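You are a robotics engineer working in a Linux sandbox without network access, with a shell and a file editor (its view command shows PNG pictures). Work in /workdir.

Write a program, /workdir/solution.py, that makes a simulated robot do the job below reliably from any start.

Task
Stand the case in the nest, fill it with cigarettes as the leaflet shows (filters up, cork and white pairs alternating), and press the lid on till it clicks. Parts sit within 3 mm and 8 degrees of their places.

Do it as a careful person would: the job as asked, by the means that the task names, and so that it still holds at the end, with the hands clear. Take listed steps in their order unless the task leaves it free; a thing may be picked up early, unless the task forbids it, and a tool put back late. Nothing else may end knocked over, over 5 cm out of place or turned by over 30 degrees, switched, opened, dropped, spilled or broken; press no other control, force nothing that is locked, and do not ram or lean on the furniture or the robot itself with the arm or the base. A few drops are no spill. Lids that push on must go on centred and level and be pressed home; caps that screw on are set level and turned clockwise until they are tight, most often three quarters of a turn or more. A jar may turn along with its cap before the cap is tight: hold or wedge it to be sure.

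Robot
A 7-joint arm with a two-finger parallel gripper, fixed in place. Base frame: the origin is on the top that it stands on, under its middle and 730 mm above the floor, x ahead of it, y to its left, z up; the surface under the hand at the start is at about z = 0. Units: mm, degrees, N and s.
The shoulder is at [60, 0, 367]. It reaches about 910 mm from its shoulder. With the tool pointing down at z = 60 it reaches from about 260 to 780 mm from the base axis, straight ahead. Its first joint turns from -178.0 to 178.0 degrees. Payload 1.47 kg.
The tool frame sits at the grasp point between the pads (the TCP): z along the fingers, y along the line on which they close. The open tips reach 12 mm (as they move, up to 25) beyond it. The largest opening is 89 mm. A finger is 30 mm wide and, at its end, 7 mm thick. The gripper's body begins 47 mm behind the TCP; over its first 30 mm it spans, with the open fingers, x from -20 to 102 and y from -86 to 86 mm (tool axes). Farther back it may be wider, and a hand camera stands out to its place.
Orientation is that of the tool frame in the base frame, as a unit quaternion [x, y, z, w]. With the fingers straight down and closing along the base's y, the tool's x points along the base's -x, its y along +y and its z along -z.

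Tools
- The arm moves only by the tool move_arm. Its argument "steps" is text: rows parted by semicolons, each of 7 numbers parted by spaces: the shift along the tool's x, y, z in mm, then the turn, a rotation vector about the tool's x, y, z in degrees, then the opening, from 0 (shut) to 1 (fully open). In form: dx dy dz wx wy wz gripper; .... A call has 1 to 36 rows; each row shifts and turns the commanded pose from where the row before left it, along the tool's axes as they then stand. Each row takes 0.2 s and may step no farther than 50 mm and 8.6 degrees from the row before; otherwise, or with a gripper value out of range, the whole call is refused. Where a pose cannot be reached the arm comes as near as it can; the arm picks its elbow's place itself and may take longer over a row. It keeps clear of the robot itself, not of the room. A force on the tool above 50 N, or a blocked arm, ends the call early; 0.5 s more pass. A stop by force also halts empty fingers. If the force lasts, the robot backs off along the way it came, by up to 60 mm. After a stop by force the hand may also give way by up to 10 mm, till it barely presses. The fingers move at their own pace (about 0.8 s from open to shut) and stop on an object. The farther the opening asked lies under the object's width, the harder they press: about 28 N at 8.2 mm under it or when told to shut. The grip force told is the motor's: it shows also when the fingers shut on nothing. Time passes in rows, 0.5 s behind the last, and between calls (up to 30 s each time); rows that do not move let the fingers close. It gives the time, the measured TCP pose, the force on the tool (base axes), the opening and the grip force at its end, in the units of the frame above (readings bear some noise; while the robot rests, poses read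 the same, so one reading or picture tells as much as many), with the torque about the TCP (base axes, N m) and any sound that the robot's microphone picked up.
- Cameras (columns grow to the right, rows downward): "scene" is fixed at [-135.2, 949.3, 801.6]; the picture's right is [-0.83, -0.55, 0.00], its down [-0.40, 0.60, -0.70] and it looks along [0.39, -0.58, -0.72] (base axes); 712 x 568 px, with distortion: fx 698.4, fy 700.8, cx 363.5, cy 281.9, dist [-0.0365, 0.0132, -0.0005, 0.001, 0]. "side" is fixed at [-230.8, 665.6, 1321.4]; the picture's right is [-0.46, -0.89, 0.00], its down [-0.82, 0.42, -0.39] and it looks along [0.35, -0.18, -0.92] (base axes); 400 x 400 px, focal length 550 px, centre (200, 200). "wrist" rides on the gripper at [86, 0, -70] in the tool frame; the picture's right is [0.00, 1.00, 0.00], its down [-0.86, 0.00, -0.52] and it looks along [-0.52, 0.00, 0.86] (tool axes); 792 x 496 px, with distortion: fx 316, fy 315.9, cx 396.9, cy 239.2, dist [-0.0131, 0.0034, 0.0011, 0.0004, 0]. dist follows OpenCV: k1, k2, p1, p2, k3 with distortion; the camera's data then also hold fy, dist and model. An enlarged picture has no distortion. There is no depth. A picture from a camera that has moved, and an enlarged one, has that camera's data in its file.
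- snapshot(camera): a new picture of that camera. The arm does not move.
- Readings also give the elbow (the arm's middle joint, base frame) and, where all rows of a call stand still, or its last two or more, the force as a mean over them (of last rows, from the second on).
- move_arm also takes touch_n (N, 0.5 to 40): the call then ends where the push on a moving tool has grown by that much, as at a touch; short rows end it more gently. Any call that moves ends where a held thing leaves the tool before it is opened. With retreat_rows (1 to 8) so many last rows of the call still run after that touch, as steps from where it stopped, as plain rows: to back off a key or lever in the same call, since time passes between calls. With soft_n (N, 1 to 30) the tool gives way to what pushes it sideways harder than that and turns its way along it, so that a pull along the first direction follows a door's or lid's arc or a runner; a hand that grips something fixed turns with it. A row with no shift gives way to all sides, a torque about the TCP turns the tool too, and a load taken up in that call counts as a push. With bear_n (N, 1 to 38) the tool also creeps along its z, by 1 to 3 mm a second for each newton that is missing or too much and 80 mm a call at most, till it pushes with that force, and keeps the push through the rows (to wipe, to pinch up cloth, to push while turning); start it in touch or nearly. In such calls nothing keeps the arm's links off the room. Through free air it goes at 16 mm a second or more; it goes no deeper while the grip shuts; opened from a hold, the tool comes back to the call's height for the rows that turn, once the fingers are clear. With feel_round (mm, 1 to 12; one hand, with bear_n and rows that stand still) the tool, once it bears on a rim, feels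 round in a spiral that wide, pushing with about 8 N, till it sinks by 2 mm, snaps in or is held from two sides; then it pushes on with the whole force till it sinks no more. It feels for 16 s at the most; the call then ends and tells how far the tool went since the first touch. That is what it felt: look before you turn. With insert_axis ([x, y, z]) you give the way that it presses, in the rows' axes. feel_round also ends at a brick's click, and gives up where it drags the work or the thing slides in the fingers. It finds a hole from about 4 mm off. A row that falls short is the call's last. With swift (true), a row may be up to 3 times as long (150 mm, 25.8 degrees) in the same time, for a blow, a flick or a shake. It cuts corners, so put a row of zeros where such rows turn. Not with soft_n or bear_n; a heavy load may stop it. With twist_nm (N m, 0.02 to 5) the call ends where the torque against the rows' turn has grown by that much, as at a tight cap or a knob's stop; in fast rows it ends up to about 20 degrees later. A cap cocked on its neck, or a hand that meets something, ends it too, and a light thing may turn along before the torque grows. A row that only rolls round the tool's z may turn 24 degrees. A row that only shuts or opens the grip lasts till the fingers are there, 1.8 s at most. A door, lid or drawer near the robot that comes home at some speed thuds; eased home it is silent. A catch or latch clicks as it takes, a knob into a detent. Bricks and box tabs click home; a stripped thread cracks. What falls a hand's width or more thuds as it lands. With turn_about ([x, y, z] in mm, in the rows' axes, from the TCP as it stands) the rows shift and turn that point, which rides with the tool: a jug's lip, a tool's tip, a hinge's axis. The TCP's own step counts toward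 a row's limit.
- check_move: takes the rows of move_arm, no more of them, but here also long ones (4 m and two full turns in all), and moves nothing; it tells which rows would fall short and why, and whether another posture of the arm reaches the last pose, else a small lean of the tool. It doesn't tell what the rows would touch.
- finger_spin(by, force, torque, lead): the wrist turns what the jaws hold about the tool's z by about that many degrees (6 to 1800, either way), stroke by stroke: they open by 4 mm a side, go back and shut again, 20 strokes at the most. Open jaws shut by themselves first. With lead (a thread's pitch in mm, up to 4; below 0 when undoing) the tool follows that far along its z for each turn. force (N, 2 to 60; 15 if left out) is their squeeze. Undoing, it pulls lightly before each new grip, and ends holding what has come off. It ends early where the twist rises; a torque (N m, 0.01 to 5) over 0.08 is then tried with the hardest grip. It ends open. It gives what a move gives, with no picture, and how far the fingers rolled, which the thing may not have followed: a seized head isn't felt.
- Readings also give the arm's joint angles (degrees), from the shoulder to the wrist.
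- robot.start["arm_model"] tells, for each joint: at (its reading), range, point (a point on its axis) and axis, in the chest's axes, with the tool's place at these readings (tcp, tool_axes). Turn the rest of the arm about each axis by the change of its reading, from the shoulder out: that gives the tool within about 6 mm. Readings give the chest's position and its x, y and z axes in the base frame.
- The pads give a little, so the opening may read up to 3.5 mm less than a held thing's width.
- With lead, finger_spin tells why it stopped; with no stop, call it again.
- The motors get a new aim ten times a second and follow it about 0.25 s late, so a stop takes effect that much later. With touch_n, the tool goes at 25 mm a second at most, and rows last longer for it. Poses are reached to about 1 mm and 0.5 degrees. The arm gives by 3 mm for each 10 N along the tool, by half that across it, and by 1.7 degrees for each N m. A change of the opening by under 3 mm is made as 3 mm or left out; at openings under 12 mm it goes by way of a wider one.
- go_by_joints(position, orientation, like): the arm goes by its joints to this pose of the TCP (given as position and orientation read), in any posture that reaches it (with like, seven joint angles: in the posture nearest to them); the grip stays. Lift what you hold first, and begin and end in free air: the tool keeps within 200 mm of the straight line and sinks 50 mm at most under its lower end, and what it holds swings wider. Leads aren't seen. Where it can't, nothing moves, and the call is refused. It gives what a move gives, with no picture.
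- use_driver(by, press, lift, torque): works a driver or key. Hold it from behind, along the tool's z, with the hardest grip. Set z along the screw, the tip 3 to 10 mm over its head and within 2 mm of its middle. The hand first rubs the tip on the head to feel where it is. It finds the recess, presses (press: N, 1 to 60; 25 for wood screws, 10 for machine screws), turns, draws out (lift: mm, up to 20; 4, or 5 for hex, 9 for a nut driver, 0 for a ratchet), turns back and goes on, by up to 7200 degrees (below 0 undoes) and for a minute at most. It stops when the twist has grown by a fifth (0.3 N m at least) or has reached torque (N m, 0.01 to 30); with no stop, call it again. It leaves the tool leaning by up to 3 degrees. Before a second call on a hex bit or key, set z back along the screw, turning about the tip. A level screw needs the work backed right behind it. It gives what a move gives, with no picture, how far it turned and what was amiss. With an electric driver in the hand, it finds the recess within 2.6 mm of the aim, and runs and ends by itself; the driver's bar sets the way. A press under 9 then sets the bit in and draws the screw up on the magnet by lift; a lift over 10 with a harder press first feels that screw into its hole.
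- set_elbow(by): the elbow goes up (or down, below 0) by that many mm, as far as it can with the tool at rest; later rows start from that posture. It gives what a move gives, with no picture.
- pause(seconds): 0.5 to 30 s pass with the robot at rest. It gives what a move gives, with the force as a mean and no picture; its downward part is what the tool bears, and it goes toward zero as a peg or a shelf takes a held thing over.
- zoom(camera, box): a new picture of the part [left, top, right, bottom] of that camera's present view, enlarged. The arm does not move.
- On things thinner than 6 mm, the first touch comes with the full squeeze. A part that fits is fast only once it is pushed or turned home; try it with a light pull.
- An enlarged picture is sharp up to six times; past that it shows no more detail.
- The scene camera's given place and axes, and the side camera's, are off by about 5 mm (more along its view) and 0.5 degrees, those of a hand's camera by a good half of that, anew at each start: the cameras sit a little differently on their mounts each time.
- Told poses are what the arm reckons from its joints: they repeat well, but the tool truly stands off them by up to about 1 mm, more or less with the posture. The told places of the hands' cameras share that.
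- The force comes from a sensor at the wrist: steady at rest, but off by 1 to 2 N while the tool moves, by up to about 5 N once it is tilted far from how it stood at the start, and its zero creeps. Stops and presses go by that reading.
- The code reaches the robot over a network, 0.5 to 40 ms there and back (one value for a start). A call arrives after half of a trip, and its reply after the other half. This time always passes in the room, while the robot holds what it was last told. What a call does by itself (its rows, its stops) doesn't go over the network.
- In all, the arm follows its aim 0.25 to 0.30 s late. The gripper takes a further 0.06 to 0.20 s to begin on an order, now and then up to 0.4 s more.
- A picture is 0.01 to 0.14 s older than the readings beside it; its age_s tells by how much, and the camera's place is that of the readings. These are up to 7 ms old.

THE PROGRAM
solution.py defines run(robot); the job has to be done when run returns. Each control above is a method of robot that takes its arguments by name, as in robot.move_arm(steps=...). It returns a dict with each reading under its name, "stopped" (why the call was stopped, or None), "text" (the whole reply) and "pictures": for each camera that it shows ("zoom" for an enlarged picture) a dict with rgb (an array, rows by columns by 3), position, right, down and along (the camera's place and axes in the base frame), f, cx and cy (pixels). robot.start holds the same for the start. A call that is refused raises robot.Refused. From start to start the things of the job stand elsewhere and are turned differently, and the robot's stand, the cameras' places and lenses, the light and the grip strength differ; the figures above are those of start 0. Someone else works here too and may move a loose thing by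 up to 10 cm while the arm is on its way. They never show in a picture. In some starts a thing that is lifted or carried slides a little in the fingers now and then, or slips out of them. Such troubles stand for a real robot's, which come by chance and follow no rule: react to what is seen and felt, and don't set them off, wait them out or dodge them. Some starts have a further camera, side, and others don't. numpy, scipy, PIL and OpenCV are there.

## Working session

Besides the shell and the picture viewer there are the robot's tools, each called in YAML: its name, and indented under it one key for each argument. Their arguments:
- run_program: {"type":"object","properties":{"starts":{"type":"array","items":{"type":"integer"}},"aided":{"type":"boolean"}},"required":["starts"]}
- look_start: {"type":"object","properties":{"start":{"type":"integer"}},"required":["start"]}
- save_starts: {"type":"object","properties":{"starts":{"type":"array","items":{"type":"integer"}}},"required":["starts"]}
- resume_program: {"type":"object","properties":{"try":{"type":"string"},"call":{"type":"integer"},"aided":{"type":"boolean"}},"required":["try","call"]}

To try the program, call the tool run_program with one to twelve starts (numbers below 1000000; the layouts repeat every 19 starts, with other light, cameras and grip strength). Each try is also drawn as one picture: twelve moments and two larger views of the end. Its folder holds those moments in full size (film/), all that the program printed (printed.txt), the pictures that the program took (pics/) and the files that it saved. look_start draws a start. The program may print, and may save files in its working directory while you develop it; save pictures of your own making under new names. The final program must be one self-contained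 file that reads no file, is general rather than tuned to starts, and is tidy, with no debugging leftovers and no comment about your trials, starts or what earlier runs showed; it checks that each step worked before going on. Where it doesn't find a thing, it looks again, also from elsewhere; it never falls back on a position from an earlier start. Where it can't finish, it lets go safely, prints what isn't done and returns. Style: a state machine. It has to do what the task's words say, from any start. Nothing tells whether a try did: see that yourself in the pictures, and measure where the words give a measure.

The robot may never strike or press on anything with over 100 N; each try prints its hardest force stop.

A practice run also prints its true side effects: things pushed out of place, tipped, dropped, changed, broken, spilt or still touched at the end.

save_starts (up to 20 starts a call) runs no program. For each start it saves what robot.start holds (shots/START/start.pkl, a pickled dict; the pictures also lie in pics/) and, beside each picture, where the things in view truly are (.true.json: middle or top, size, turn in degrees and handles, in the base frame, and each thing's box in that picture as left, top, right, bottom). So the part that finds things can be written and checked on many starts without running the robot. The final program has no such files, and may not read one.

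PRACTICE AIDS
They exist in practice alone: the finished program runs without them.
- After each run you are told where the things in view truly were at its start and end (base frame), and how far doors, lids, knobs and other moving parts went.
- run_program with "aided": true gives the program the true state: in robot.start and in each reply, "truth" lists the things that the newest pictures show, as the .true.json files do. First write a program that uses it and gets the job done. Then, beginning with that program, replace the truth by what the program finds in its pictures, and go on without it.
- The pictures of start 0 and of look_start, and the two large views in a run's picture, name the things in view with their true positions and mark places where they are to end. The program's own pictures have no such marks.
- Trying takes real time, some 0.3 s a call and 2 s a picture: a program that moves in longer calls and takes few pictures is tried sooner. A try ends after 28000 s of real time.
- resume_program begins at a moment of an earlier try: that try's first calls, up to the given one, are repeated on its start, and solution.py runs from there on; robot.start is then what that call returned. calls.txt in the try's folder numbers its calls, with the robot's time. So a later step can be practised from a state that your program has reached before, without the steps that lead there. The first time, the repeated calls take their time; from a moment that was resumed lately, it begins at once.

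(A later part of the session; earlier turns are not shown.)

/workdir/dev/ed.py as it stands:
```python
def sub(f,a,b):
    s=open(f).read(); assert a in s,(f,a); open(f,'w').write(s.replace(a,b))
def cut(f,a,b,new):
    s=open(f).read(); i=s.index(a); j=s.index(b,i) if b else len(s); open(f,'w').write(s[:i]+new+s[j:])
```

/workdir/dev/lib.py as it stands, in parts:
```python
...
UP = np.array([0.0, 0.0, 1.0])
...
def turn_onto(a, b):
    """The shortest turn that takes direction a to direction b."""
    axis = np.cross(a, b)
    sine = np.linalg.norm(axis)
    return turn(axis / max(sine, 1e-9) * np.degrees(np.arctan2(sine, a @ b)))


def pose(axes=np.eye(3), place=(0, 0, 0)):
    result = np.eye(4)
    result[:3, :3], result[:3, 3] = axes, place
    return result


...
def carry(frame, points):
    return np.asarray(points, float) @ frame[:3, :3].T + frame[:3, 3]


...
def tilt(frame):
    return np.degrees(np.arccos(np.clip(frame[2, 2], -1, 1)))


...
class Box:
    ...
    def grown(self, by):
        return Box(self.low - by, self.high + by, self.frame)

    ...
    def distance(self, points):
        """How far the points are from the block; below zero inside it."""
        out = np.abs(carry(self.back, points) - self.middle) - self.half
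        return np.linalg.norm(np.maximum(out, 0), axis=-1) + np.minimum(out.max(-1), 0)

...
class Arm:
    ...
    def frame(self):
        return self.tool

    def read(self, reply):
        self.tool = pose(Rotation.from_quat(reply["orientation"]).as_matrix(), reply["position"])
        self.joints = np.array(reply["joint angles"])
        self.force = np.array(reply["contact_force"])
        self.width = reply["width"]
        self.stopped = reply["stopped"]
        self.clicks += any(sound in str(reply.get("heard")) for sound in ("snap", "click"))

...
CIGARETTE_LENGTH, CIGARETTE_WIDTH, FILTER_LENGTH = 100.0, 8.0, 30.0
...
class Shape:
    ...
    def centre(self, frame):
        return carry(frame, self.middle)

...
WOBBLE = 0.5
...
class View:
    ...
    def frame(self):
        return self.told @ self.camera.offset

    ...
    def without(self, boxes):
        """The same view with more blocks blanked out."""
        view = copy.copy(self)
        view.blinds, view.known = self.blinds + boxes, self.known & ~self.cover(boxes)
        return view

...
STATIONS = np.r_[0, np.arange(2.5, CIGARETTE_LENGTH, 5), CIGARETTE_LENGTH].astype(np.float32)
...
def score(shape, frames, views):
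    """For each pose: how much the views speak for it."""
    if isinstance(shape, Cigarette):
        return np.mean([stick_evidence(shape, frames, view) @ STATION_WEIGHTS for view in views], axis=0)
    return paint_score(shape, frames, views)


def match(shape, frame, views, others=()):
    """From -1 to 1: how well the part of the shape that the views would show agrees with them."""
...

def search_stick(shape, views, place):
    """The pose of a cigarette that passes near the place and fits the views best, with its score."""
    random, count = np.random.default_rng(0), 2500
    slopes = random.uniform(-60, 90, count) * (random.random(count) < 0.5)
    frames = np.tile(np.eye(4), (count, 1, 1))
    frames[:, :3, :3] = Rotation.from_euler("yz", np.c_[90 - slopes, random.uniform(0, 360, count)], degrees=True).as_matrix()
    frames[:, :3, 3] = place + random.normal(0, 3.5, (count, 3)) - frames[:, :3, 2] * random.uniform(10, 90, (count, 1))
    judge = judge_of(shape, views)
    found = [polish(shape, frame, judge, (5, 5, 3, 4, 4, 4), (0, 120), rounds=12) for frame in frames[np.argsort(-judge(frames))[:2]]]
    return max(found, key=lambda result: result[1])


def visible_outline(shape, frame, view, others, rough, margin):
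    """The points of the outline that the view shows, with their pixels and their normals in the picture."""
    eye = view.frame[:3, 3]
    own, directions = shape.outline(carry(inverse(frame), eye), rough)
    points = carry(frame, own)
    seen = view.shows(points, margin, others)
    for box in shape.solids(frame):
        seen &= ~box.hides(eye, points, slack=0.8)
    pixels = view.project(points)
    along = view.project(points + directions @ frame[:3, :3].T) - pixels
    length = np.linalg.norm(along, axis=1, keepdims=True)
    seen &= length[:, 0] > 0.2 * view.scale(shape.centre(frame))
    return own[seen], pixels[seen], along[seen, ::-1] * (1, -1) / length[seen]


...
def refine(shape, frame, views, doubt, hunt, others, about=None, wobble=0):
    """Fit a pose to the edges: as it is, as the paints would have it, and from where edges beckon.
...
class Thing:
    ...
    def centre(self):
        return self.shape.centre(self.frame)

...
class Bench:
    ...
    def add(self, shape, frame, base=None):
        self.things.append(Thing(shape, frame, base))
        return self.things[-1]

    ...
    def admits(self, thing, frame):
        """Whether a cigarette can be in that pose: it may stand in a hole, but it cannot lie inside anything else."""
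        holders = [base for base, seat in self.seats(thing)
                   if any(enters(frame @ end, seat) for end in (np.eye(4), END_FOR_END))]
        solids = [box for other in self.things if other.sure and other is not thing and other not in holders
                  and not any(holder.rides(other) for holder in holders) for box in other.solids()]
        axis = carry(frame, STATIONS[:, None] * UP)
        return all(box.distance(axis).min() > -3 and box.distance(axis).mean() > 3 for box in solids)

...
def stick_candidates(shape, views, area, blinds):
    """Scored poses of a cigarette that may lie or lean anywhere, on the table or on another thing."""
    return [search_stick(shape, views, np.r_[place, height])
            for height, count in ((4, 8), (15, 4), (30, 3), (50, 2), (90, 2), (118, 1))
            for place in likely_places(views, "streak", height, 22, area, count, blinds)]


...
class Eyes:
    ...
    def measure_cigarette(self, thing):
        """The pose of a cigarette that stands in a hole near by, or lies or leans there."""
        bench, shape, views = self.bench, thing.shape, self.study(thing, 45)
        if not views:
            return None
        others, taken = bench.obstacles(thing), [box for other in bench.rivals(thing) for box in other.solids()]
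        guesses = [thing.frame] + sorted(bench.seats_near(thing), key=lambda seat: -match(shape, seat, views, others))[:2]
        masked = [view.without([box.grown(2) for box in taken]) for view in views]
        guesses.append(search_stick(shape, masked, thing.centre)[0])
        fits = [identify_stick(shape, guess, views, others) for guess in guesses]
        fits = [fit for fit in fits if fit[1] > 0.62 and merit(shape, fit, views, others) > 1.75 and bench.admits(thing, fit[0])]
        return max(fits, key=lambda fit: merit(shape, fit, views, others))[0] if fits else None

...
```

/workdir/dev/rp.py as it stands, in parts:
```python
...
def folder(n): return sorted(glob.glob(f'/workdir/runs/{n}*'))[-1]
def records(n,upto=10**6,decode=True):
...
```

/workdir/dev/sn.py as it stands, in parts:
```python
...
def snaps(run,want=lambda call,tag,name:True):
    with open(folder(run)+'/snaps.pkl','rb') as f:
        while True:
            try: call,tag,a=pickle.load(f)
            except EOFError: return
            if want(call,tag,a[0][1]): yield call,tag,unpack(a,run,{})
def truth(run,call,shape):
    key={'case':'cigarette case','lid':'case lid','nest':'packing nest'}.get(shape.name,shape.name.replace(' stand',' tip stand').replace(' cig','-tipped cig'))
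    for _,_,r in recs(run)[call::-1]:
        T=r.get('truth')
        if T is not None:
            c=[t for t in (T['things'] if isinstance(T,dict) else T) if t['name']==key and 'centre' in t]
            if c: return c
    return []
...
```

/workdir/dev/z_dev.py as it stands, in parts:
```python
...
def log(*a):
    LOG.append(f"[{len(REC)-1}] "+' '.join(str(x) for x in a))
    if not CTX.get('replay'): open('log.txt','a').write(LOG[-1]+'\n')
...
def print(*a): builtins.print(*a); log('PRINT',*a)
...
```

```bash
cd /workdir/dev; grep -n -B8 -A26 -m1 "met something" ../runs/022_start55/log.txt | cut -c1-180; echo; grep -n -B6 -A1 "calibrate: the nest\|does not come free" ../runs/022_start54/log.txt | cut -c1-200
```

```text
115-[213] idstick cork cigarette [247.9 322.1   4. ] tilt 90.0 moved [-2.2 -0.8 -5.5] 1.8deg q0.83 m0.98 err [-0.1  1.1  0. ] tilt 90
116-[213] idstick cork cigarette [246.3 381.6  66.6] tilt 3.0 moved [-11.   -0.7  -2.4] 3.8deg q0.68 m0.00 err [ 1.3 -0.4 -1.4] tilt 0
117-[213] idstick cork cigarette [247.9 322.1   4. ] tilt 90.0 moved [ 1.2 -0.3 -1.4] 2.9deg q0.89 m0.98 err [-0.1  1.1  0. ] tilt 90
118-[213] choose cork cigarette 24 NONE 0.7s
119-[213] choose cork cigarette 72 NONE 0.7s
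120-[213] choose cork cigarette 216 w8/24 skew 0 lean 0/0 head -12/26 to [534.9 232.    4.2] 0.8s
121-[215] confirm cork cigarette [247.8 321.6   4.6] tilt 89.6 moved [-0.1 -0.5  0.6] 0.4deg q0.89 m0.75 err [-0.2  0.6  0.6] tilt 90
122-[216]   REPLY move_arm stopped in row 12: touch [293.2, 311.9, 31.3] | None [-0.1, 0.0, 1.3] 24.0
123:[218] PRINT fetch: the fingers met something on their way to the cork cigarette
124-[223] idstick cork cigarette [248.  321.9   4. ] tilt 90.0 moved [ 0.2  0.3 -0.6] 0.4deg q0.91 m0.98 err [0.  0.9 0. ] tilt 90
125-[223] idstick cork cigarette [244.6 382.6  69.2] tilt 0.4 moved [-12.7   0.3   0.3] 0.4deg q0.81 m0.67 err [-0.4  0.6  1.2] tilt 0
126-[223] idstick cork cigarette [248.  321.9   4. ] tilt 90.0 moved [ 1.4 -0.3 -1.6] 2.8deg q0.92 m0.98 err [-0.   0.9  0. ] tilt 90
127-[223] choose cork cigarette 24 NONE 0.6s
128-[223] choose cork cigarette 72 NONE 0.7s
129-[223] choose cork cigarette 216 w8/24 skew 0 lean 0/0 head 168/26 to [445.1 188.    4.2] 0.9s
130-[225] confirm cork cigarette [247.5 321.6   4.8] tilt 90.5 moved [-0.5 -0.3  0.8] 0.8deg q0.94 m1.00 err [-0.5  0.6  0.8] tilt 90
131-[226]   REPLY move_arm stopped in row 12: touch [292.0, 311.7, 31.5] | None [0.0, -0.3, 0.9] 23.7
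132-[228] PRINT fetch: the fingers met something on their way to the cork cigarette
133-[233] idstick cork cigarette [247.6 321.6   4. ] tilt 90.0 moved [ 0.1 -0.1 -0.8] 0.8deg q0.93 m0.98 err [-0.4  0.6  0. ] tilt 90
134-[233] idstick cork cigarette [245.7 381.3  66.6] tilt 2.8 moved [-11.6  -1.   -2.4] 4.1deg q0.67 m0.00 err [ 0.7 -0.7 -1.4] tilt 0
135-[233] idstick cork cigarette [247.6 321.6   4. ] tilt 90.0 moved [ 1.4 -0.4 -1. ] 1.8deg q0.90 m0.98 err [-0.4  0.6  0. ] tilt 90
136-[233] choose cork cigarette 24 NONE 0.8s
137-[233] choose cork cigarette 72 NONE 0.7s
138-[233] choose cork cigarette 216 w8/24 skew 0 lean 0/0 head 168/26 to [445.1 188.    4.2] 0.8s
139-[235] confirm cork cigarette [247.4 321.2   4.6] tilt 90.6 moved [-0.3 -0.3  0.6] 1.0deg q0.95 m1.00 err [-0.6  0.2  0.6] tilt 90
140-[236]   REPLY move_arm stopped in row 12: touch [292.0, 311.8, 30.9] | None [-0.5, 0.2, 0.5] 23.7
141-[238] PRINT fetch: the fingers met something on their way to the cork cigarette
142-[243] idstick cork cigarette [247.8 321.7   4. ] tilt 90.0 moved [ 0.5  0.4 -0.6] 1.0deg q0.92 m0.98 err [-0.2  0.7  0. ] tilt 90
143-[243] idstick cork cigarette [243.7 382.6  68.8] tilt 1.0 moved [-13.6   0.4  -0.1] 3.0deg q0.78 m0.00 err [-1.3  0.6  0.8] tilt 0
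144-[243] idstick cork cigarette [247.8 321.7   4. ] tilt 90.0 moved [ 0.4 -1.  -4.2] 6.6deg q0.79 m0.98 err [-0.2  0.7  0. ] tilt 90
145-[243] choose cork cigarette 24 NONE 0.6s
146-[243] choose cork cigarette 72 NONE 0.7s
147-[243] choose cork cigarette 216 w8/24 skew 0 lean 0/0 head 168/26 to [445.1 188.    4.2] 0.8s
148-[245] confirm cork cigarette [247.2 321.7   4.3] tilt 91.0 moved [-0.6  0.   0.3] 1.0deg q0.95 m1.00 err [-0.8  0.7  0.3] tilt 90
149-[246]   REPLY move_arm stopped in row 12: touch [291.6, 312.9, 31.2] | None [-0.3, -0.1, 0.2] 24.0

2-[17] suggest nest [519. 155.  18.] [ 668. -185.   18.] [975. -69.  18.] [ 950. -401.   18.] 5.5s err [2.7 1.7 0. ] tilt 0
3-[17] suggest case [ 337. -202.   42.] [478. -66.  23.] 7.1s err [ 2.2  1.4 -0.5] tilt 10
4-[17] suggest lid [480. -61.  20.] [ 240. -279.   34.] [ 253. -318.   32.] 5.9s err [ 2.2 -0.8 -4.5] tilt 94
5-[24] untwist [  16.1   12.5    0.3  121.5    0.2   45.9 -112.6]
6-[28] calib nest [516.4 152.4  17.9] tilt 0.0 moved [ 0.4 -0.2 -0.1] 1.1deg q0.72 m0.98 err [ 0.4 -0.6 -0.1] tilt 0
7-[28]   cam [ 1.   1.  -2.7] [-4.  1. -1.]
8:[28] PRINT calibrate: the nest is not where it was seen
9-[33] untwist [-15.7 -35.9  -0.6 147.3  -0.5  40.8   0.2]
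--
46-[115] lowered cork cigarette [490.  149.4  18.6] [0.  0.2 0.1]
47-[118] incell cork cigarette [489.3 148.6  68.6] tilt 1.0 moved [-1.6 -0.2  0.3] 1.0deg q0.89 m0.90 err [ 0.3 -1.4  0.6] tilt 0
48-[118] choose cork cigarette 24 w8/24 skew 0 lean 0/0 head 14/23 to [492.3 161.3  59.3] 0.1s
49-[120] racked cork cigarette [654.7 221.6  61. ] tilt 0.1 moved [ 0.2 -1.7  0. ] 0.1deg q0.97 m0.62 err [ 0.7 -1.4  0. ] tilt 0
50-[122] grip True 8.0
51-[123]   REPLY move_arm DELIBERATE DROP [654.6, 222.1, 167.9] | None [-0.1, 0.4, -0.5] 8.0
52:[124] PRINT fetch: the cork cigarette does not come free
53-[125]   REPLY move_arm DELIBERATE DROP [654.4, 222.3, 213.1] | None [0.3, 0.7, -0.1] 5.3
```

```bash
cd /workdir/dev; python - <<'E'
from rp import records
R=records('022_start57',205,False)
for i in range(184,204):
    n,k,r=R[i]; print(i,n,len(k.get('steps','').split(';')),r.get('position'),r.get('joint angles'),r.get('stopped'),(r.get('text') or r.get('refused'))[:0])
print(R[187][2]['text'][:900])
E
grep -n "suggest\|DELIB" ../runs/022_start57/log.txt | cut -c1-200 | head; python rp.py 022_start57 'range(150,168)' 3 640
```

```text
184 snapshot 1 None None None 
185 move_arm 14 [147.4, 62.5, 224.9] [36.5, -59.6, 6.0, 175.1, 1.3, 83.6, -88.1] None 
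186 zoom 1 None None None 
187 move_arm 14 [117.8, 66.7, 226.7] [25.9, -70.9, 25.1, 176.2, 17.8, 92.9, -27.9] None 
188 move_arm 4 [117.8, 66.4, 256.3] [37.4, -68.6, 10.6, 172.4, 7.0, 95.6, -17.3] None 
189 move_arm 6 [121.0, 62.9, 248.2] [36.5, -68.7, 10.5, 173.7, 6.5, 94.2, -28.8] None 
190 move_arm 3 [120.8, 62.8, 247.7] [36.6, -68.7, 10.6, 173.8, 6.5, 94.2, -28.8] None 
191 move_arm 2 [120.8, 62.8, 247.7] [36.6, -68.7, 10.6, 173.8, 6.5, 94.2, -28.8] None 
192 move_arm 3 [120.8, 62.8, 247.7] [36.6, -68.7, 10.6, 173.8, 6.5, 94.2, -28.8] None 
193 move_arm 36 [165.5, -150.2, 419.8] [-47.7, -29.2, -14.6, 128.9, 5.4, 113.6, 101.3] None 
194 move_arm 21 [43.4, -79.4, 255.9] [-149.2, -37.7, 27.4, 162.4, 14.5, 98.5, 126.8] None 
195 move_arm 2 [43.4, -79.6, 256.3] [-149.1, -37.9, 27.4, 162.4, 14.6, 98.6, 126.8] None 
196 move_arm 36 [-101.9, -73.5, 420.8] [-109.4, -27.8, -26.5, 126.9, -12.7, 120.8, -90.8] None 
197 move_arm 12 [-22.2, -23.2, 266.3] [-111.3, -39.4, -30.0, 160.9, -16.0, 101.4, -119.8] None 
198 move_arm 1 [-22.4, -23.5, 269.5] [-111.4, -40.0, -29.8, 160.6, -15.9, 102.0, -119.7] None 
199 go_by_joints 1 None None None 
200 move_arm 36 [-22.3, -23.4, 269.5] [-111.4, -40.0, -29.8, 160.6, -15.9, 102.0, -119.7] None 
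201 move_arm 1 [-22.3, -23.4, 269.5] [-111.4, -40.0, -29.8, 160.6, -15.9, 102.0, -119.7] None 
202 go_by_joints 1 None None None 
203 move_arm 36 [-22.3, -23.4, 269.5] [-111.4, -40.0, -29.8, 160.6, -15.9, 102.0, -119.7] None 
clock: 360.3
position: [117.8, 66.7, 226.7]
orientation: [0.869, 0.465, -0.162, 0.059]
contact_force: [-0.4, 0.7, 0.2]
moment: [-0.08, -0.06, 0.04]
width: 4.8
gripper_force: 0.0
joint angles: [25.9, -70.9, 25.1, 176.2, 17.8, 92.9, -27.9]
elbow: [-185.1, -94.0, 507.9]
out of reach, approached as far as the arm can: row 11 (row 11: the arm would meet the robot's body; short by 3.0 mm and 6.0 degrees)
joints allow a turn about the tool's z of: [0.0, 0.0]
chest position: [0.0, -0.2, 366.9]
chest axes: [[1.0, 0.0, 0.0], [0.0, 1.0, 0.0], [0.0, 0.0, 1.0]]
1:[16] suggest nest [262. 479.  18.] [878. 592.  18.] 5.0s err [-2.2 -0.9 -0. ] tilt 0
2:[16] suggest case [236. 216.  47.] [384.  94.  37.] [-267. -134.   53.] [-280. -109.   49.] 6.7s err [-0.8 -0.3 -0.5] tilt 0
3:[16] suggest lid [384.  96.  28.] [-293. -123.   42.] [437. -37.  33.] 5.4s err [ 4.   2.1 10.2] tilt 90
29:[73]   REPLY move_arm DELIBERATE DROP [223.9, 619.5, 142.9] | None [-0.4, 0.3, -0.2] 4.8
71:[140]   REPLY move_arm DELIBERATE DROP [259.6, 482.6, 238.5] | thud [-0.4, 0.3, 0.1] 4.8
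80:[152]   REPLY move_arm DELIBERATE DROP [229.3, 683.4, 240.4] | thud [-0.5, 0.4, 0.3] 4.8
86:[163] suggest cork cigarette [268. 677.  63.] [315. 513.  21.] 3.6s err [-12.1   5.   21.1] tilt 56
95:[184] suggest cork cigarette [100.  45. 114.] [-351.  633.   27.] [-166.  707.   87.] [-312.  805.   29.] 13.7s err [-167.  -430.7   45.7] tilt 0
```

View /tmp/m.jpg

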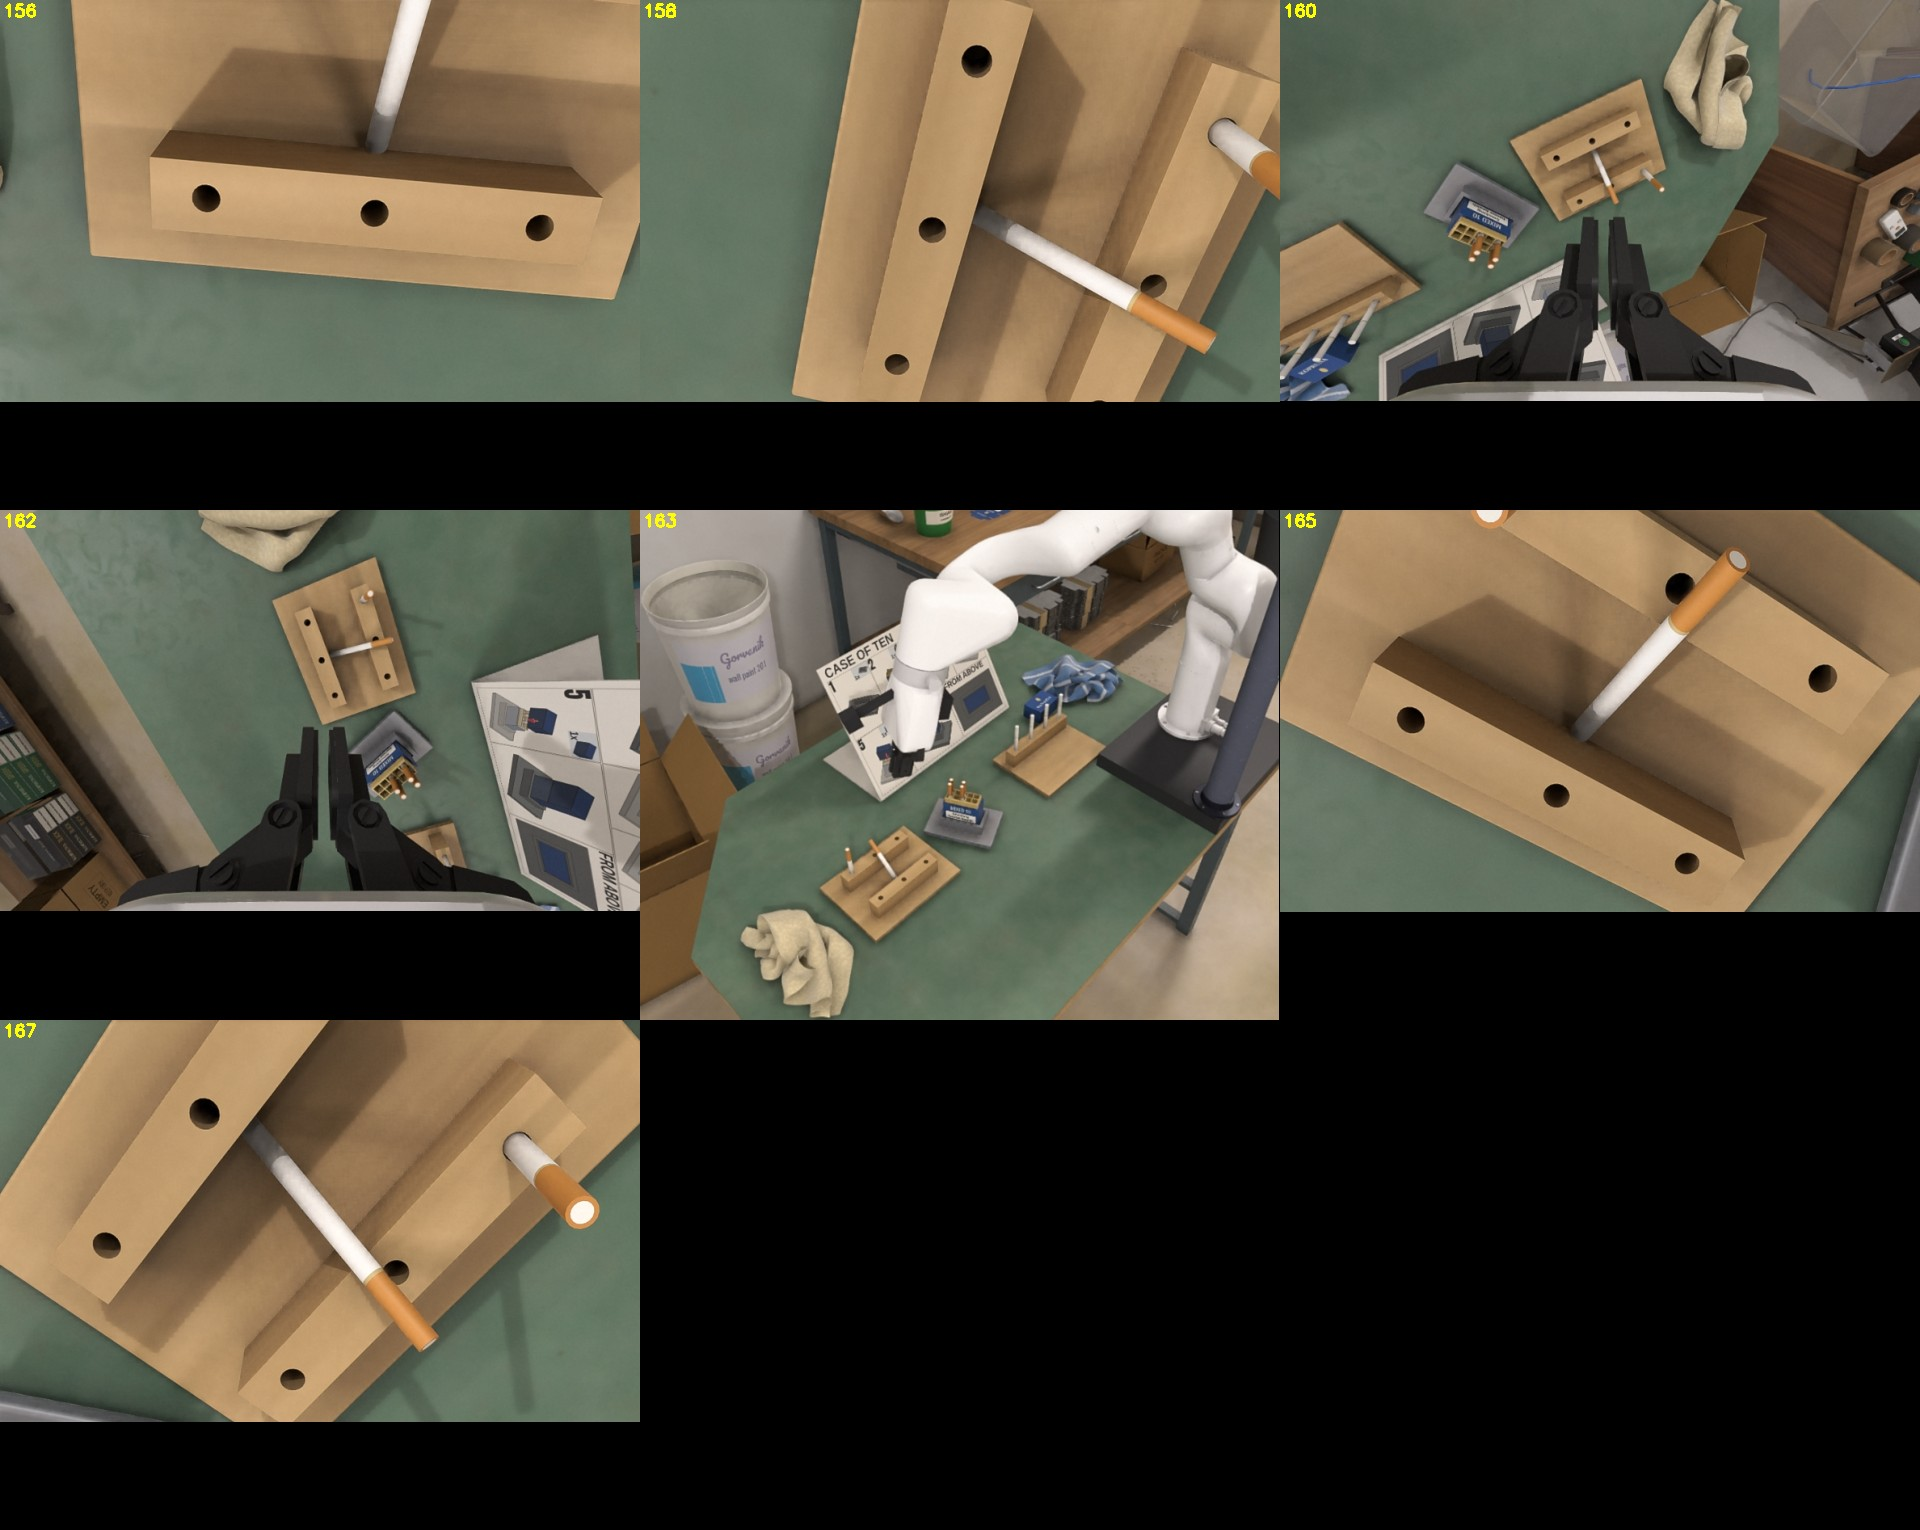

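```bash
cd /workdir/dev; cat > /tmp/t.py <<'E'
import sys; sys.path.insert(0,'/workdir/dev')
from sn import *
run='022_start57'
S=list(snaps(run,lambda c,t,n:(t in('suggest','idstick')) and 'cig' in n and 160<c<190))
others=[s[2][3] for s in S if s[1]=='idstick'][0]
for call,tag,a in S:
    if tag!='suggest': continue
    shape,views,area,rivals,screens,res=a
    vs=[v.without([b.grown(3) for b in rivals]+[screens[2].grown(-12)]) for v in views]
    for f,s in sorted(stick_candidates(shape,vs,area,screens),key=lambda r:-r[1])[:7]:
        axis=carry(f,STATIONS[:,None]*UP); d=[b.distance(axis) for b in others]
        print(call,shape.centre(f),round(tilt(f)),f'{s:.1f} min {min(x.min() for x in d):.1f} mean {min(x.mean() for x in d):.1f}')
for call,tag,a in S:
    if tag=='idstick' and call==167:
        shape,guess,views,others,r=a
        for pl in ([268,677,63],[280,672,42]):
            f,s=search_stick(shape,views,np.array(pl,float)); print(pl,shape.centre(f),tilt(f),s)
        break
print([l for l in open(folder(run)+'/log.txt') if 'idstand' in l])
E
python /tmp/t.py | cut -c1-330
```

```text
163 [281.  672.4  37.6] 52 22.2 min -4.1 mean 20.8
163 [281.4 672.5  38.6] 51 21.9 min -3.6 mean 20.9
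163 [282.4 671.9  40.2] 43 18.7 min -5.4 mean 21.1
163 [253.  673.5  28.2] 120 18.0 min -4.3 mean 17.5
163 [270.1 672.9  50. ] 9 15.6 min -3.1 mean 30.7
163 [259.2 673.6  29.1] 66 15.1 min -3.6 mean 18.1
163 [267.9 677.   63.1] 7 14.7 min 2.5 mean 36.8
184 [100.   45.3 113.7] 80 5.8 min 3.9 mean 12.7
184 [-351.2  633.2   27. ] 118 3.1 min 458.7 mean 471.5
184 [-357.9  646.7   25.1] 116 3.1 min 464.0 mean 486.4
184 [-165.7  707.2   86.6] 91 2.4 min 352.9 mean 356.2
184 [-311.6  805.3   28.6] 72 2.4 min 452.6 mean 495.2
184 [-294.5  661.2   28.6] 59 2.3 min 436.6 mean 474.5
184 [-297.   670.6   10.3] 98 2.3 min 444.1 mean 479.5
[268, 677, 63] [277.9 677.2  65.2] 26.209243417815742 23.57291667163372
[280, 672, 42] [285.1 671.5  44.8] 30.693158823189687 22.437499523162842
['[32] idstand cork stand [262.5 675.6  23. ] tilt 0.0 moved [-3.5  1.1  0. ] 0.2deg q0.00 m0.87 err [-2.5  0.6  0. ] tilt 0\n', '[36] idstand white stand [264.9 200.   23. ] tilt 0.0 moved [0.7 0.4 0. ] 1.4deg q0.00 m0.68 err [-0.1 -0.   0. ] tilt 0\n']
```

```bash
cd /workdir/dev; cat > t_stick.py <<'E'
import sys,glob,time,pickle,os
from sn import *
def old(shape,views,place): return search_stick(shape,views,place)
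def stick_poses(sticks):
    axes=sticks[:,3:]/np.linalg.norm(sticks[:,3:],axis=1,keepdims=True)
    frames=np.tile(np.eye(4),(len(sticks),1,1)); frames[:,:3,2]=axes; frames[:,:3,3]=sticks[:,:3]-50*axes
    return frames
def de(shape,views,place,n0=2500,pop=80,gens=40,scatter=5):
    random=np.random.default_rng(0)
    axes=random.normal(size=(n0,3)); axes[::2,2]=0; axes/=np.linalg.norm(axes,axis=1,keepdims=True)
    S=np.c_[place+random.normal(0,scatter,(n0,3))+axes*random.uniform(-40,40,(n0,1)),50*axes]
    def fix(S):
        S[:,3:]*=50/np.linalg.norm(S[:,3:],axis=1,keepdims=True); S[:,2]=np.maximum(S[:,2],np.abs(S[:,5])+2); return S
    S=fix(S); sc=score(shape,stick_poses(S),views)
    for _ in range(gens):
        k=np.argsort(-sc)[:pop]; S,sc=S[k],sc[k]
        T=S+0.6*(S[random.integers(pop//5,size=pop)]-S+random.permutation(S)-random.permutation(S))+random.normal(0,0.4,S.shape)
        T[::8,3:]*=-1
        T=fix(T); t=score(shape,stick_poses(T),views); b=t>sc; S[b],sc[b]=T[b],t[b]
    k=sc.argmax(); return stick_poses(S[k:k+1])[0],sc[k]
cases=[]
for d in sorted(glob.glob('/workdir/runs/02[0-2]_*')):
    run=d.split('/')[-1]; seen=set()
    if 'idstick' not in open(d+'/log.txt').read(): continue
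    for call,tag,a in snaps(run,lambda c,t,n:t=='idstick' and c not in seen and not seen.add(c)):
        shape,guess,views,others,r=a
        T=[t for t in truth(run,call,shape) if t['tilt']>20 and np.linalg.norm(shape.centre(guess)-t['centre'])<40]
        if not T or (key:=tuple(T[0]['centre'])) in seen: continue
        seen.add(key); c=np.array(T[0]['centre']); vs=[v.without([b.grown(2) for b in others if abs(b.half[0]-3.5)<.1]) for v in views]
        rnd=np.random.default_rng(1); out=[]
        for fn in (old,de,lambda *a:de(*a,scatter=10),lambda *a:de(*a,scatter=10,pop=120,gens=60)):
            ok=0; t0=time.time(); ss=[]
            for off in np.random.default_rng(2).normal(0,9,(4,3)):
                f,s=fn(shape,vs,c+off); ok+=np.linalg.norm(shape.centre(f)-c)<6 and abs(tilt(f)-T[0]['tilt'])<8; ss.append(s)
            out.append(f'{ok} {np.mean(ss):.0f} {(time.time()-t0)/4:.2f}s')
        print(run,call,c,T[0]['tilt'],out,flush=True)
E
timeout 570 python t_stick.py
```

```text
020_start41 153 [225. 462.  22.] 68 ['1 22 0.13s', '3 24 0.14s', '3 25 0.14s', '4 28 0.22s']
021_start49 215 [439.  62.   4.] 90 ['4 28 0.12s', '4 27 0.14s', '4 26 0.15s', '4 27 0.22s']
022_start55 137 [325.  66.  37.] 110 ['1 21 0.12s', '3 25 0.13s', '4 28 0.13s', '4 28 0.22s']
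022_start55 213 [248. 321.   4.] 90 ['3 23 0.11s', '4 26 0.15s', '4 25 0.13s', '4 28 0.21s']
022_start55 279 [521. 130.   4.] 90 ['2 19 0.11s', '3 22 0.13s', '3 22 0.13s', '3 24 0.21s']
022_start56 87 [191. 105.  27.] 118 ['1 16 0.12s', '3 22 0.13s', '3 21 0.14s', '4 24 0.22s']
022_start56 103 [520. 130.   4.] 90 ['1 16 0.12s', '3 18 0.13s', '3 24 0.13s', '4 28 0.22s']
022_start56 115 [513. 129.   4.] 90 ['1 16 0.12s', '2 19 0.14s', '3 24 0.13s', '3 24 0.22s']
022_start56 137 [410. 241.   9.] 83 ['1 17 0.12s', '3 23 0.13s', '3 24 0.13s', '3 24 0.22s']
022_start56 154 [523. 131.   4.] 90 ['1 16 0.12s', '3 20 0.14s', '3 22 0.13s', '3 24 0.22s']
022_start57 167 [280. 672.  42.] 56 ['0 23 0.12s', '1 27 0.13s', '1 27 0.14s', '0 27 0.22s']
022_start58 184 [168. 371.  22.] 112 ['0 23 0.11s', '2 28 0.13s', '2 28 0.13s', '1 28 0.21s']
022_start59 146 [378.   3.  15.] 90 ['2 21 0.11s', '3 23 0.13s', '3 25 0.13s', '4 27 0.19s']
022_start59 162 [359. 380.   4.] 90 ['2 19 0.11s', '3 24 0.12s', '3 24 0.12s', '3 25 0.19s']
022_start59 261 [532.  -1.   4.] 90 ['3 23 0.11s', '3 23 0.12s', '3 24 0.12s', '3 24 0.20s']
022_start60 184 [270. 219.  42.] 56 ['1 21 0.11s', '0 24 0.13s', '0 24 0.12s', '0 25 0.20s']
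022_start60 233 [227. 421.  60.] 27 ['0 14 0.11s', '0 12 0.13s', '1 12 0.12s', '0 14 0.20s']
022_start61 142 [175. 509.  11.] 99 ['4 28 0.11s', '4 28 0.13s', '4 28 0.13s', '4 28 0.20s']
022_start61 200 [259. 591.  15.] 90 ['3 22 0.11s', '3 22 0.13s', '1 21 0.14s', '4 25 0.21s']
```

```bash
cd /workdir/dev; cat > /tmp/e.py <<'E'
import sys; sys.path.insert(0,'/workdir/dev')
from ed import *
cut('p4_vision.py','def search_stick(','def visible_outline','''def search_stick(shape, views, place, scatter):
    """The pose of a cigarette that passes near the place and fits the views best, with its score.

    A crowd of guesses, each a middle and a way from there to the filter's end, is bred by differential evolution."""
    def scored(sticks):
        sticks[:, 3:] *= half / np.linalg.norm(sticks[:, 3:], axis=1, keepdims=True)
        sticks[:, 2] = np.maximum(sticks[:, 2], np.abs(sticks[:, 5]) + 2)
        frames = np.tile(np.eye(4), (len(sticks), 1, 1))
        frames[:, :3, 2], frames[:, :3, 3] = sticks[:, 3:] / half, sticks[:, :3] - sticks[:, 3:]
        return score(shape, frames, views)

    random, half, crowd = np.random.default_rng(0), CIGARETTE_LENGTH / 2, 120
    ways = Rotation.random(2500, random).apply(UP * half)
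    ways[::2, 2] = 0
    sticks = np.c_[place + random.normal(0, scatter, ways.shape) + ways * random.uniform(-0.8, 0.8, (len(ways), 1)), ways]
    scores = scored(sticks)
    for _ in range(50):
        best = np.argsort(-scores)[:crowd]
        sticks, scores = sticks[best], scores[best]
        pull = sticks[random.integers(crowd // 5, size=crowd)] - sticks + random.permutation(sticks) - random.permutation(sticks)
        young = sticks + 0.6 * pull + random.normal(0, 0.4, sticks.shape)
        young[::8, 3:] *= -1
        rivals = scored(young)
        sticks[rivals > scores], scores = young[rivals > scores], np.maximum(scores, rivals)
    middle, way = np.split(sticks[scores.argmax()], 2)
    return pose(turn_onto(UP, way / half), middle - way), scores.max()


''')
sub('p5_bench.py','np.r_[place, height])\n            for height','np.r_[place, height], 5)\n            for height')
sub('p7_eyes.py','search_stick(shape, masked, thing.centre)[0]','search_stick(shape, masked, thing.centre, 12)[0]')
sub('p5_bench.py','box.distance(axis).min() > -3','box.distance(axis).min() > -7')
E
python /tmp/e.py; sh build.sh; cat > t_stick.py <<'E'
import sys,glob,time,pickle,os
from sn import *
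import lib
def ident(shape,guess,views,others,doubt):
    return refine(shape, guess, views, doubt, 3, others, wobble=WOBBLE)
for d in sorted(glob.glob('/workdir/runs/02[0-2]_*')):
    run=d.split('/')[-1]; seen=set()
    if 'idstick' not in open(d+'/log.txt').read(): continue
    for call,tag,a in snaps(run,lambda c,t,n:t=='idstick' and c not in seen and not seen.add(c)):
        shape,guess,views,others,r=a
        T=[t for t in truth(run,call,shape) if t['tilt']>20 and np.linalg.norm(shape.centre(guess)-t['centre'])<40]
        if not T or (key:=tuple(T[0]['centre'])) in seen: continue
        seen.add(key); c=np.array(T[0]['centre']); vs=[v.without([b.grown(2) for b in others if abs(b.half[0]-3.5)<.1]) for v in views]
        f,s=search_stick(shape,vs,shape.centre(guess),12)
        out=[f'{s:.0f}: {np.linalg.norm(shape.centre(f)-c):.0f}/{tilt(f)-T[0]["tilt"]:.0f}']
        for doubt in ((3,3,2,2,2,2),(4,4,4,6,6,6)):
            g,q=ident(shape,f,views,others,doubt); out.append(f'{np.linalg.norm(shape.centre(g)-c):.1f}/{tilt(g)-T[0]["tilt"]:.0f} q{q:.2f} m{match(shape,g,views,others):.2f}')
        base=np.linalg.norm(views[0].frame[:3,3]-views[-1].frame[:3,3])
        print(run,call,c,T[0]['tilt'],len(views),f'b{base:.0f}',out,flush=True)
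E
timeout 570 python t_stick.py
```

```text
020_start41 153 [225. 462.  22.] 68 2 b102 ['28: 2/1', '1.1/1 q0.92 m1.00', '1.1/1 q0.88 m1.00']
021_start49 215 [439.  62.   4.] 90 2 b149 ['25: 3/-6', '0.8/0 q0.75 m1.00', '0.7/1 q0.83 m1.00']
022_start55 137 [325.  66.  37.] 110 2 b101 ['28: 5/5', '3.1/3 q0.77 m0.96', '2.8/3 q0.79 m0.96']
022_start55 213 [248. 321.   4.] 90 2 b109 ['28: 2/2', '1.8/1 q0.91 m0.98', '1.8/0 q0.92 m0.98']
022_start55 279 [521. 130.   4.] 90 2 b112 ['28: 2/1', '1.7/0 q0.82 m0.98', '1.8/-0 q0.84 m0.98']
022_start56 87 [191. 105.  27.] 118 2 b104 ['27: 2/2', '1.0/0 q0.92 m0.57', '1.1/0 q0.96 m0.57']
022_start56 103 [520. 130.   4.] 90 2 b108 ['28: 2/1', '1.6/0 q0.91 m0.96', '1.5/0 q0.92 m0.96']
022_start56 115 [513. 129.   4.] 90 2 b109 ['27: 3/4', '1.5/1 q0.84 m0.96', '1.5/0 q0.87 m0.96']
022_start56 137 [410. 241.   9.] 83 2 b105 ['28: 2/4', '1.1/1 q0.79 m0.98', '1.1/1 q0.85 m0.98']
022_start56 154 [523. 131.   4.] 90 2 b109 ['28: 2/-0', '1.7/1 q0.86 m0.98', '1.7/0 q0.85 m0.98']
022_start57 167 [280. 672.  42.] 56 2 b111 ['27: 4/-10', '5.7/-9 q0.84 m0.85', '3.1/-5 q0.90 m0.89']
022_start58 184 [168. 371.  22.] 112 2 b100 ['28: 6/7', '2.7/2 q0.80 m0.97', '2.1/0 q0.85 m0.97']
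022_start59 146 [378.   3.  15.] 90 2 b106 ['27: 3/4', '1.3/1 q0.66 m0.96', '1.3/1 q0.70 m0.97']
022_start59 162 [359. 380.   4.] 90 2 b112 ['28: 3/1', '0.8/0 q0.89 m0.97', '0.8/0 q0.91 m0.97']
022_start59 261 [532.  -1.   4.] 90 2 b111 ['28: 3/2', '1.0/1 q0.83 m1.00', '0.8/0 q0.84 m1.00']
022_start60 184 [270. 219.  42.] 56 2 b99 ['25: 3/-11', '2.6/-10 q0.54 m0.78', '1.3/0 q0.74 m0.73']
022_start60 233 [227. 421.  60.] 27 2 b109 ['14: 10/122', '5.4/124 q0.54 m0.76', '1.5/126 q0.76 m0.84']
022_start61 142 [175. 509.  11.] 99 2 b114 ['28: 3/2', '2.0/1 q0.87 m0.99', '1.8/1 q0.90 m0.99']
022_start61 200 [259. 591.  15.] 90 2 b112 ['24: 5/7', '2.1/1 q0.70 m0.81', '3.0/0 q0.85 m0.82']
```

```bash
cd /workdir/dev; ls; wc -l p*.py z_dev.py; cat build.sh
```

```text
bench49.pkl
build.sh
chk.py
devlib.py
e1.py
e2.py
e3.py
e4.py
ed.py
ld.py
lib.py
mont.py
old
p1_geometry.py
p2_arm.py
p3_shapes.py
p4_vision.py
p5_bench.py
p6_planner.py
p7_eyes.py
p8_job.py
par.sh
rect.py
resnap.py
rp.py
slides.py
sn.py
st.py
t_cal.py
t_close.py
t_dims.py
t_held.py
t_held2.py
t_id.py
t_lying.py
t_plan.py
t_stick.py
t_sug.py
t_sug2.py
t_sug3.py
t_survey.py
t_util.py
v.py
v16
why.py
why2.py
why3.py
why4.py
why5.py
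why6.py
why7.py
x_feel.py
xlib.py
z_dev.py
   179 p1_geometry.py
   197 p2_arm.py
   248 p3_shapes.py
   531 p4_vision.py
   232 p5_bench.py
   253 p6_planner.py
   225 p7_eyes.py
   345 p8_job.py
   111 z_dev.py
  2321 total
cd /workdir/dev; cat $(ls p[0-9]_*.py) > lib.py; cat lib.py z_dev.py > devlib.py
[ "$1" = dev ] && cp devlib.py ../solution.py
[ "$1" = final ] && cp lib.py ../solution.py
python -c "import devlib"
```

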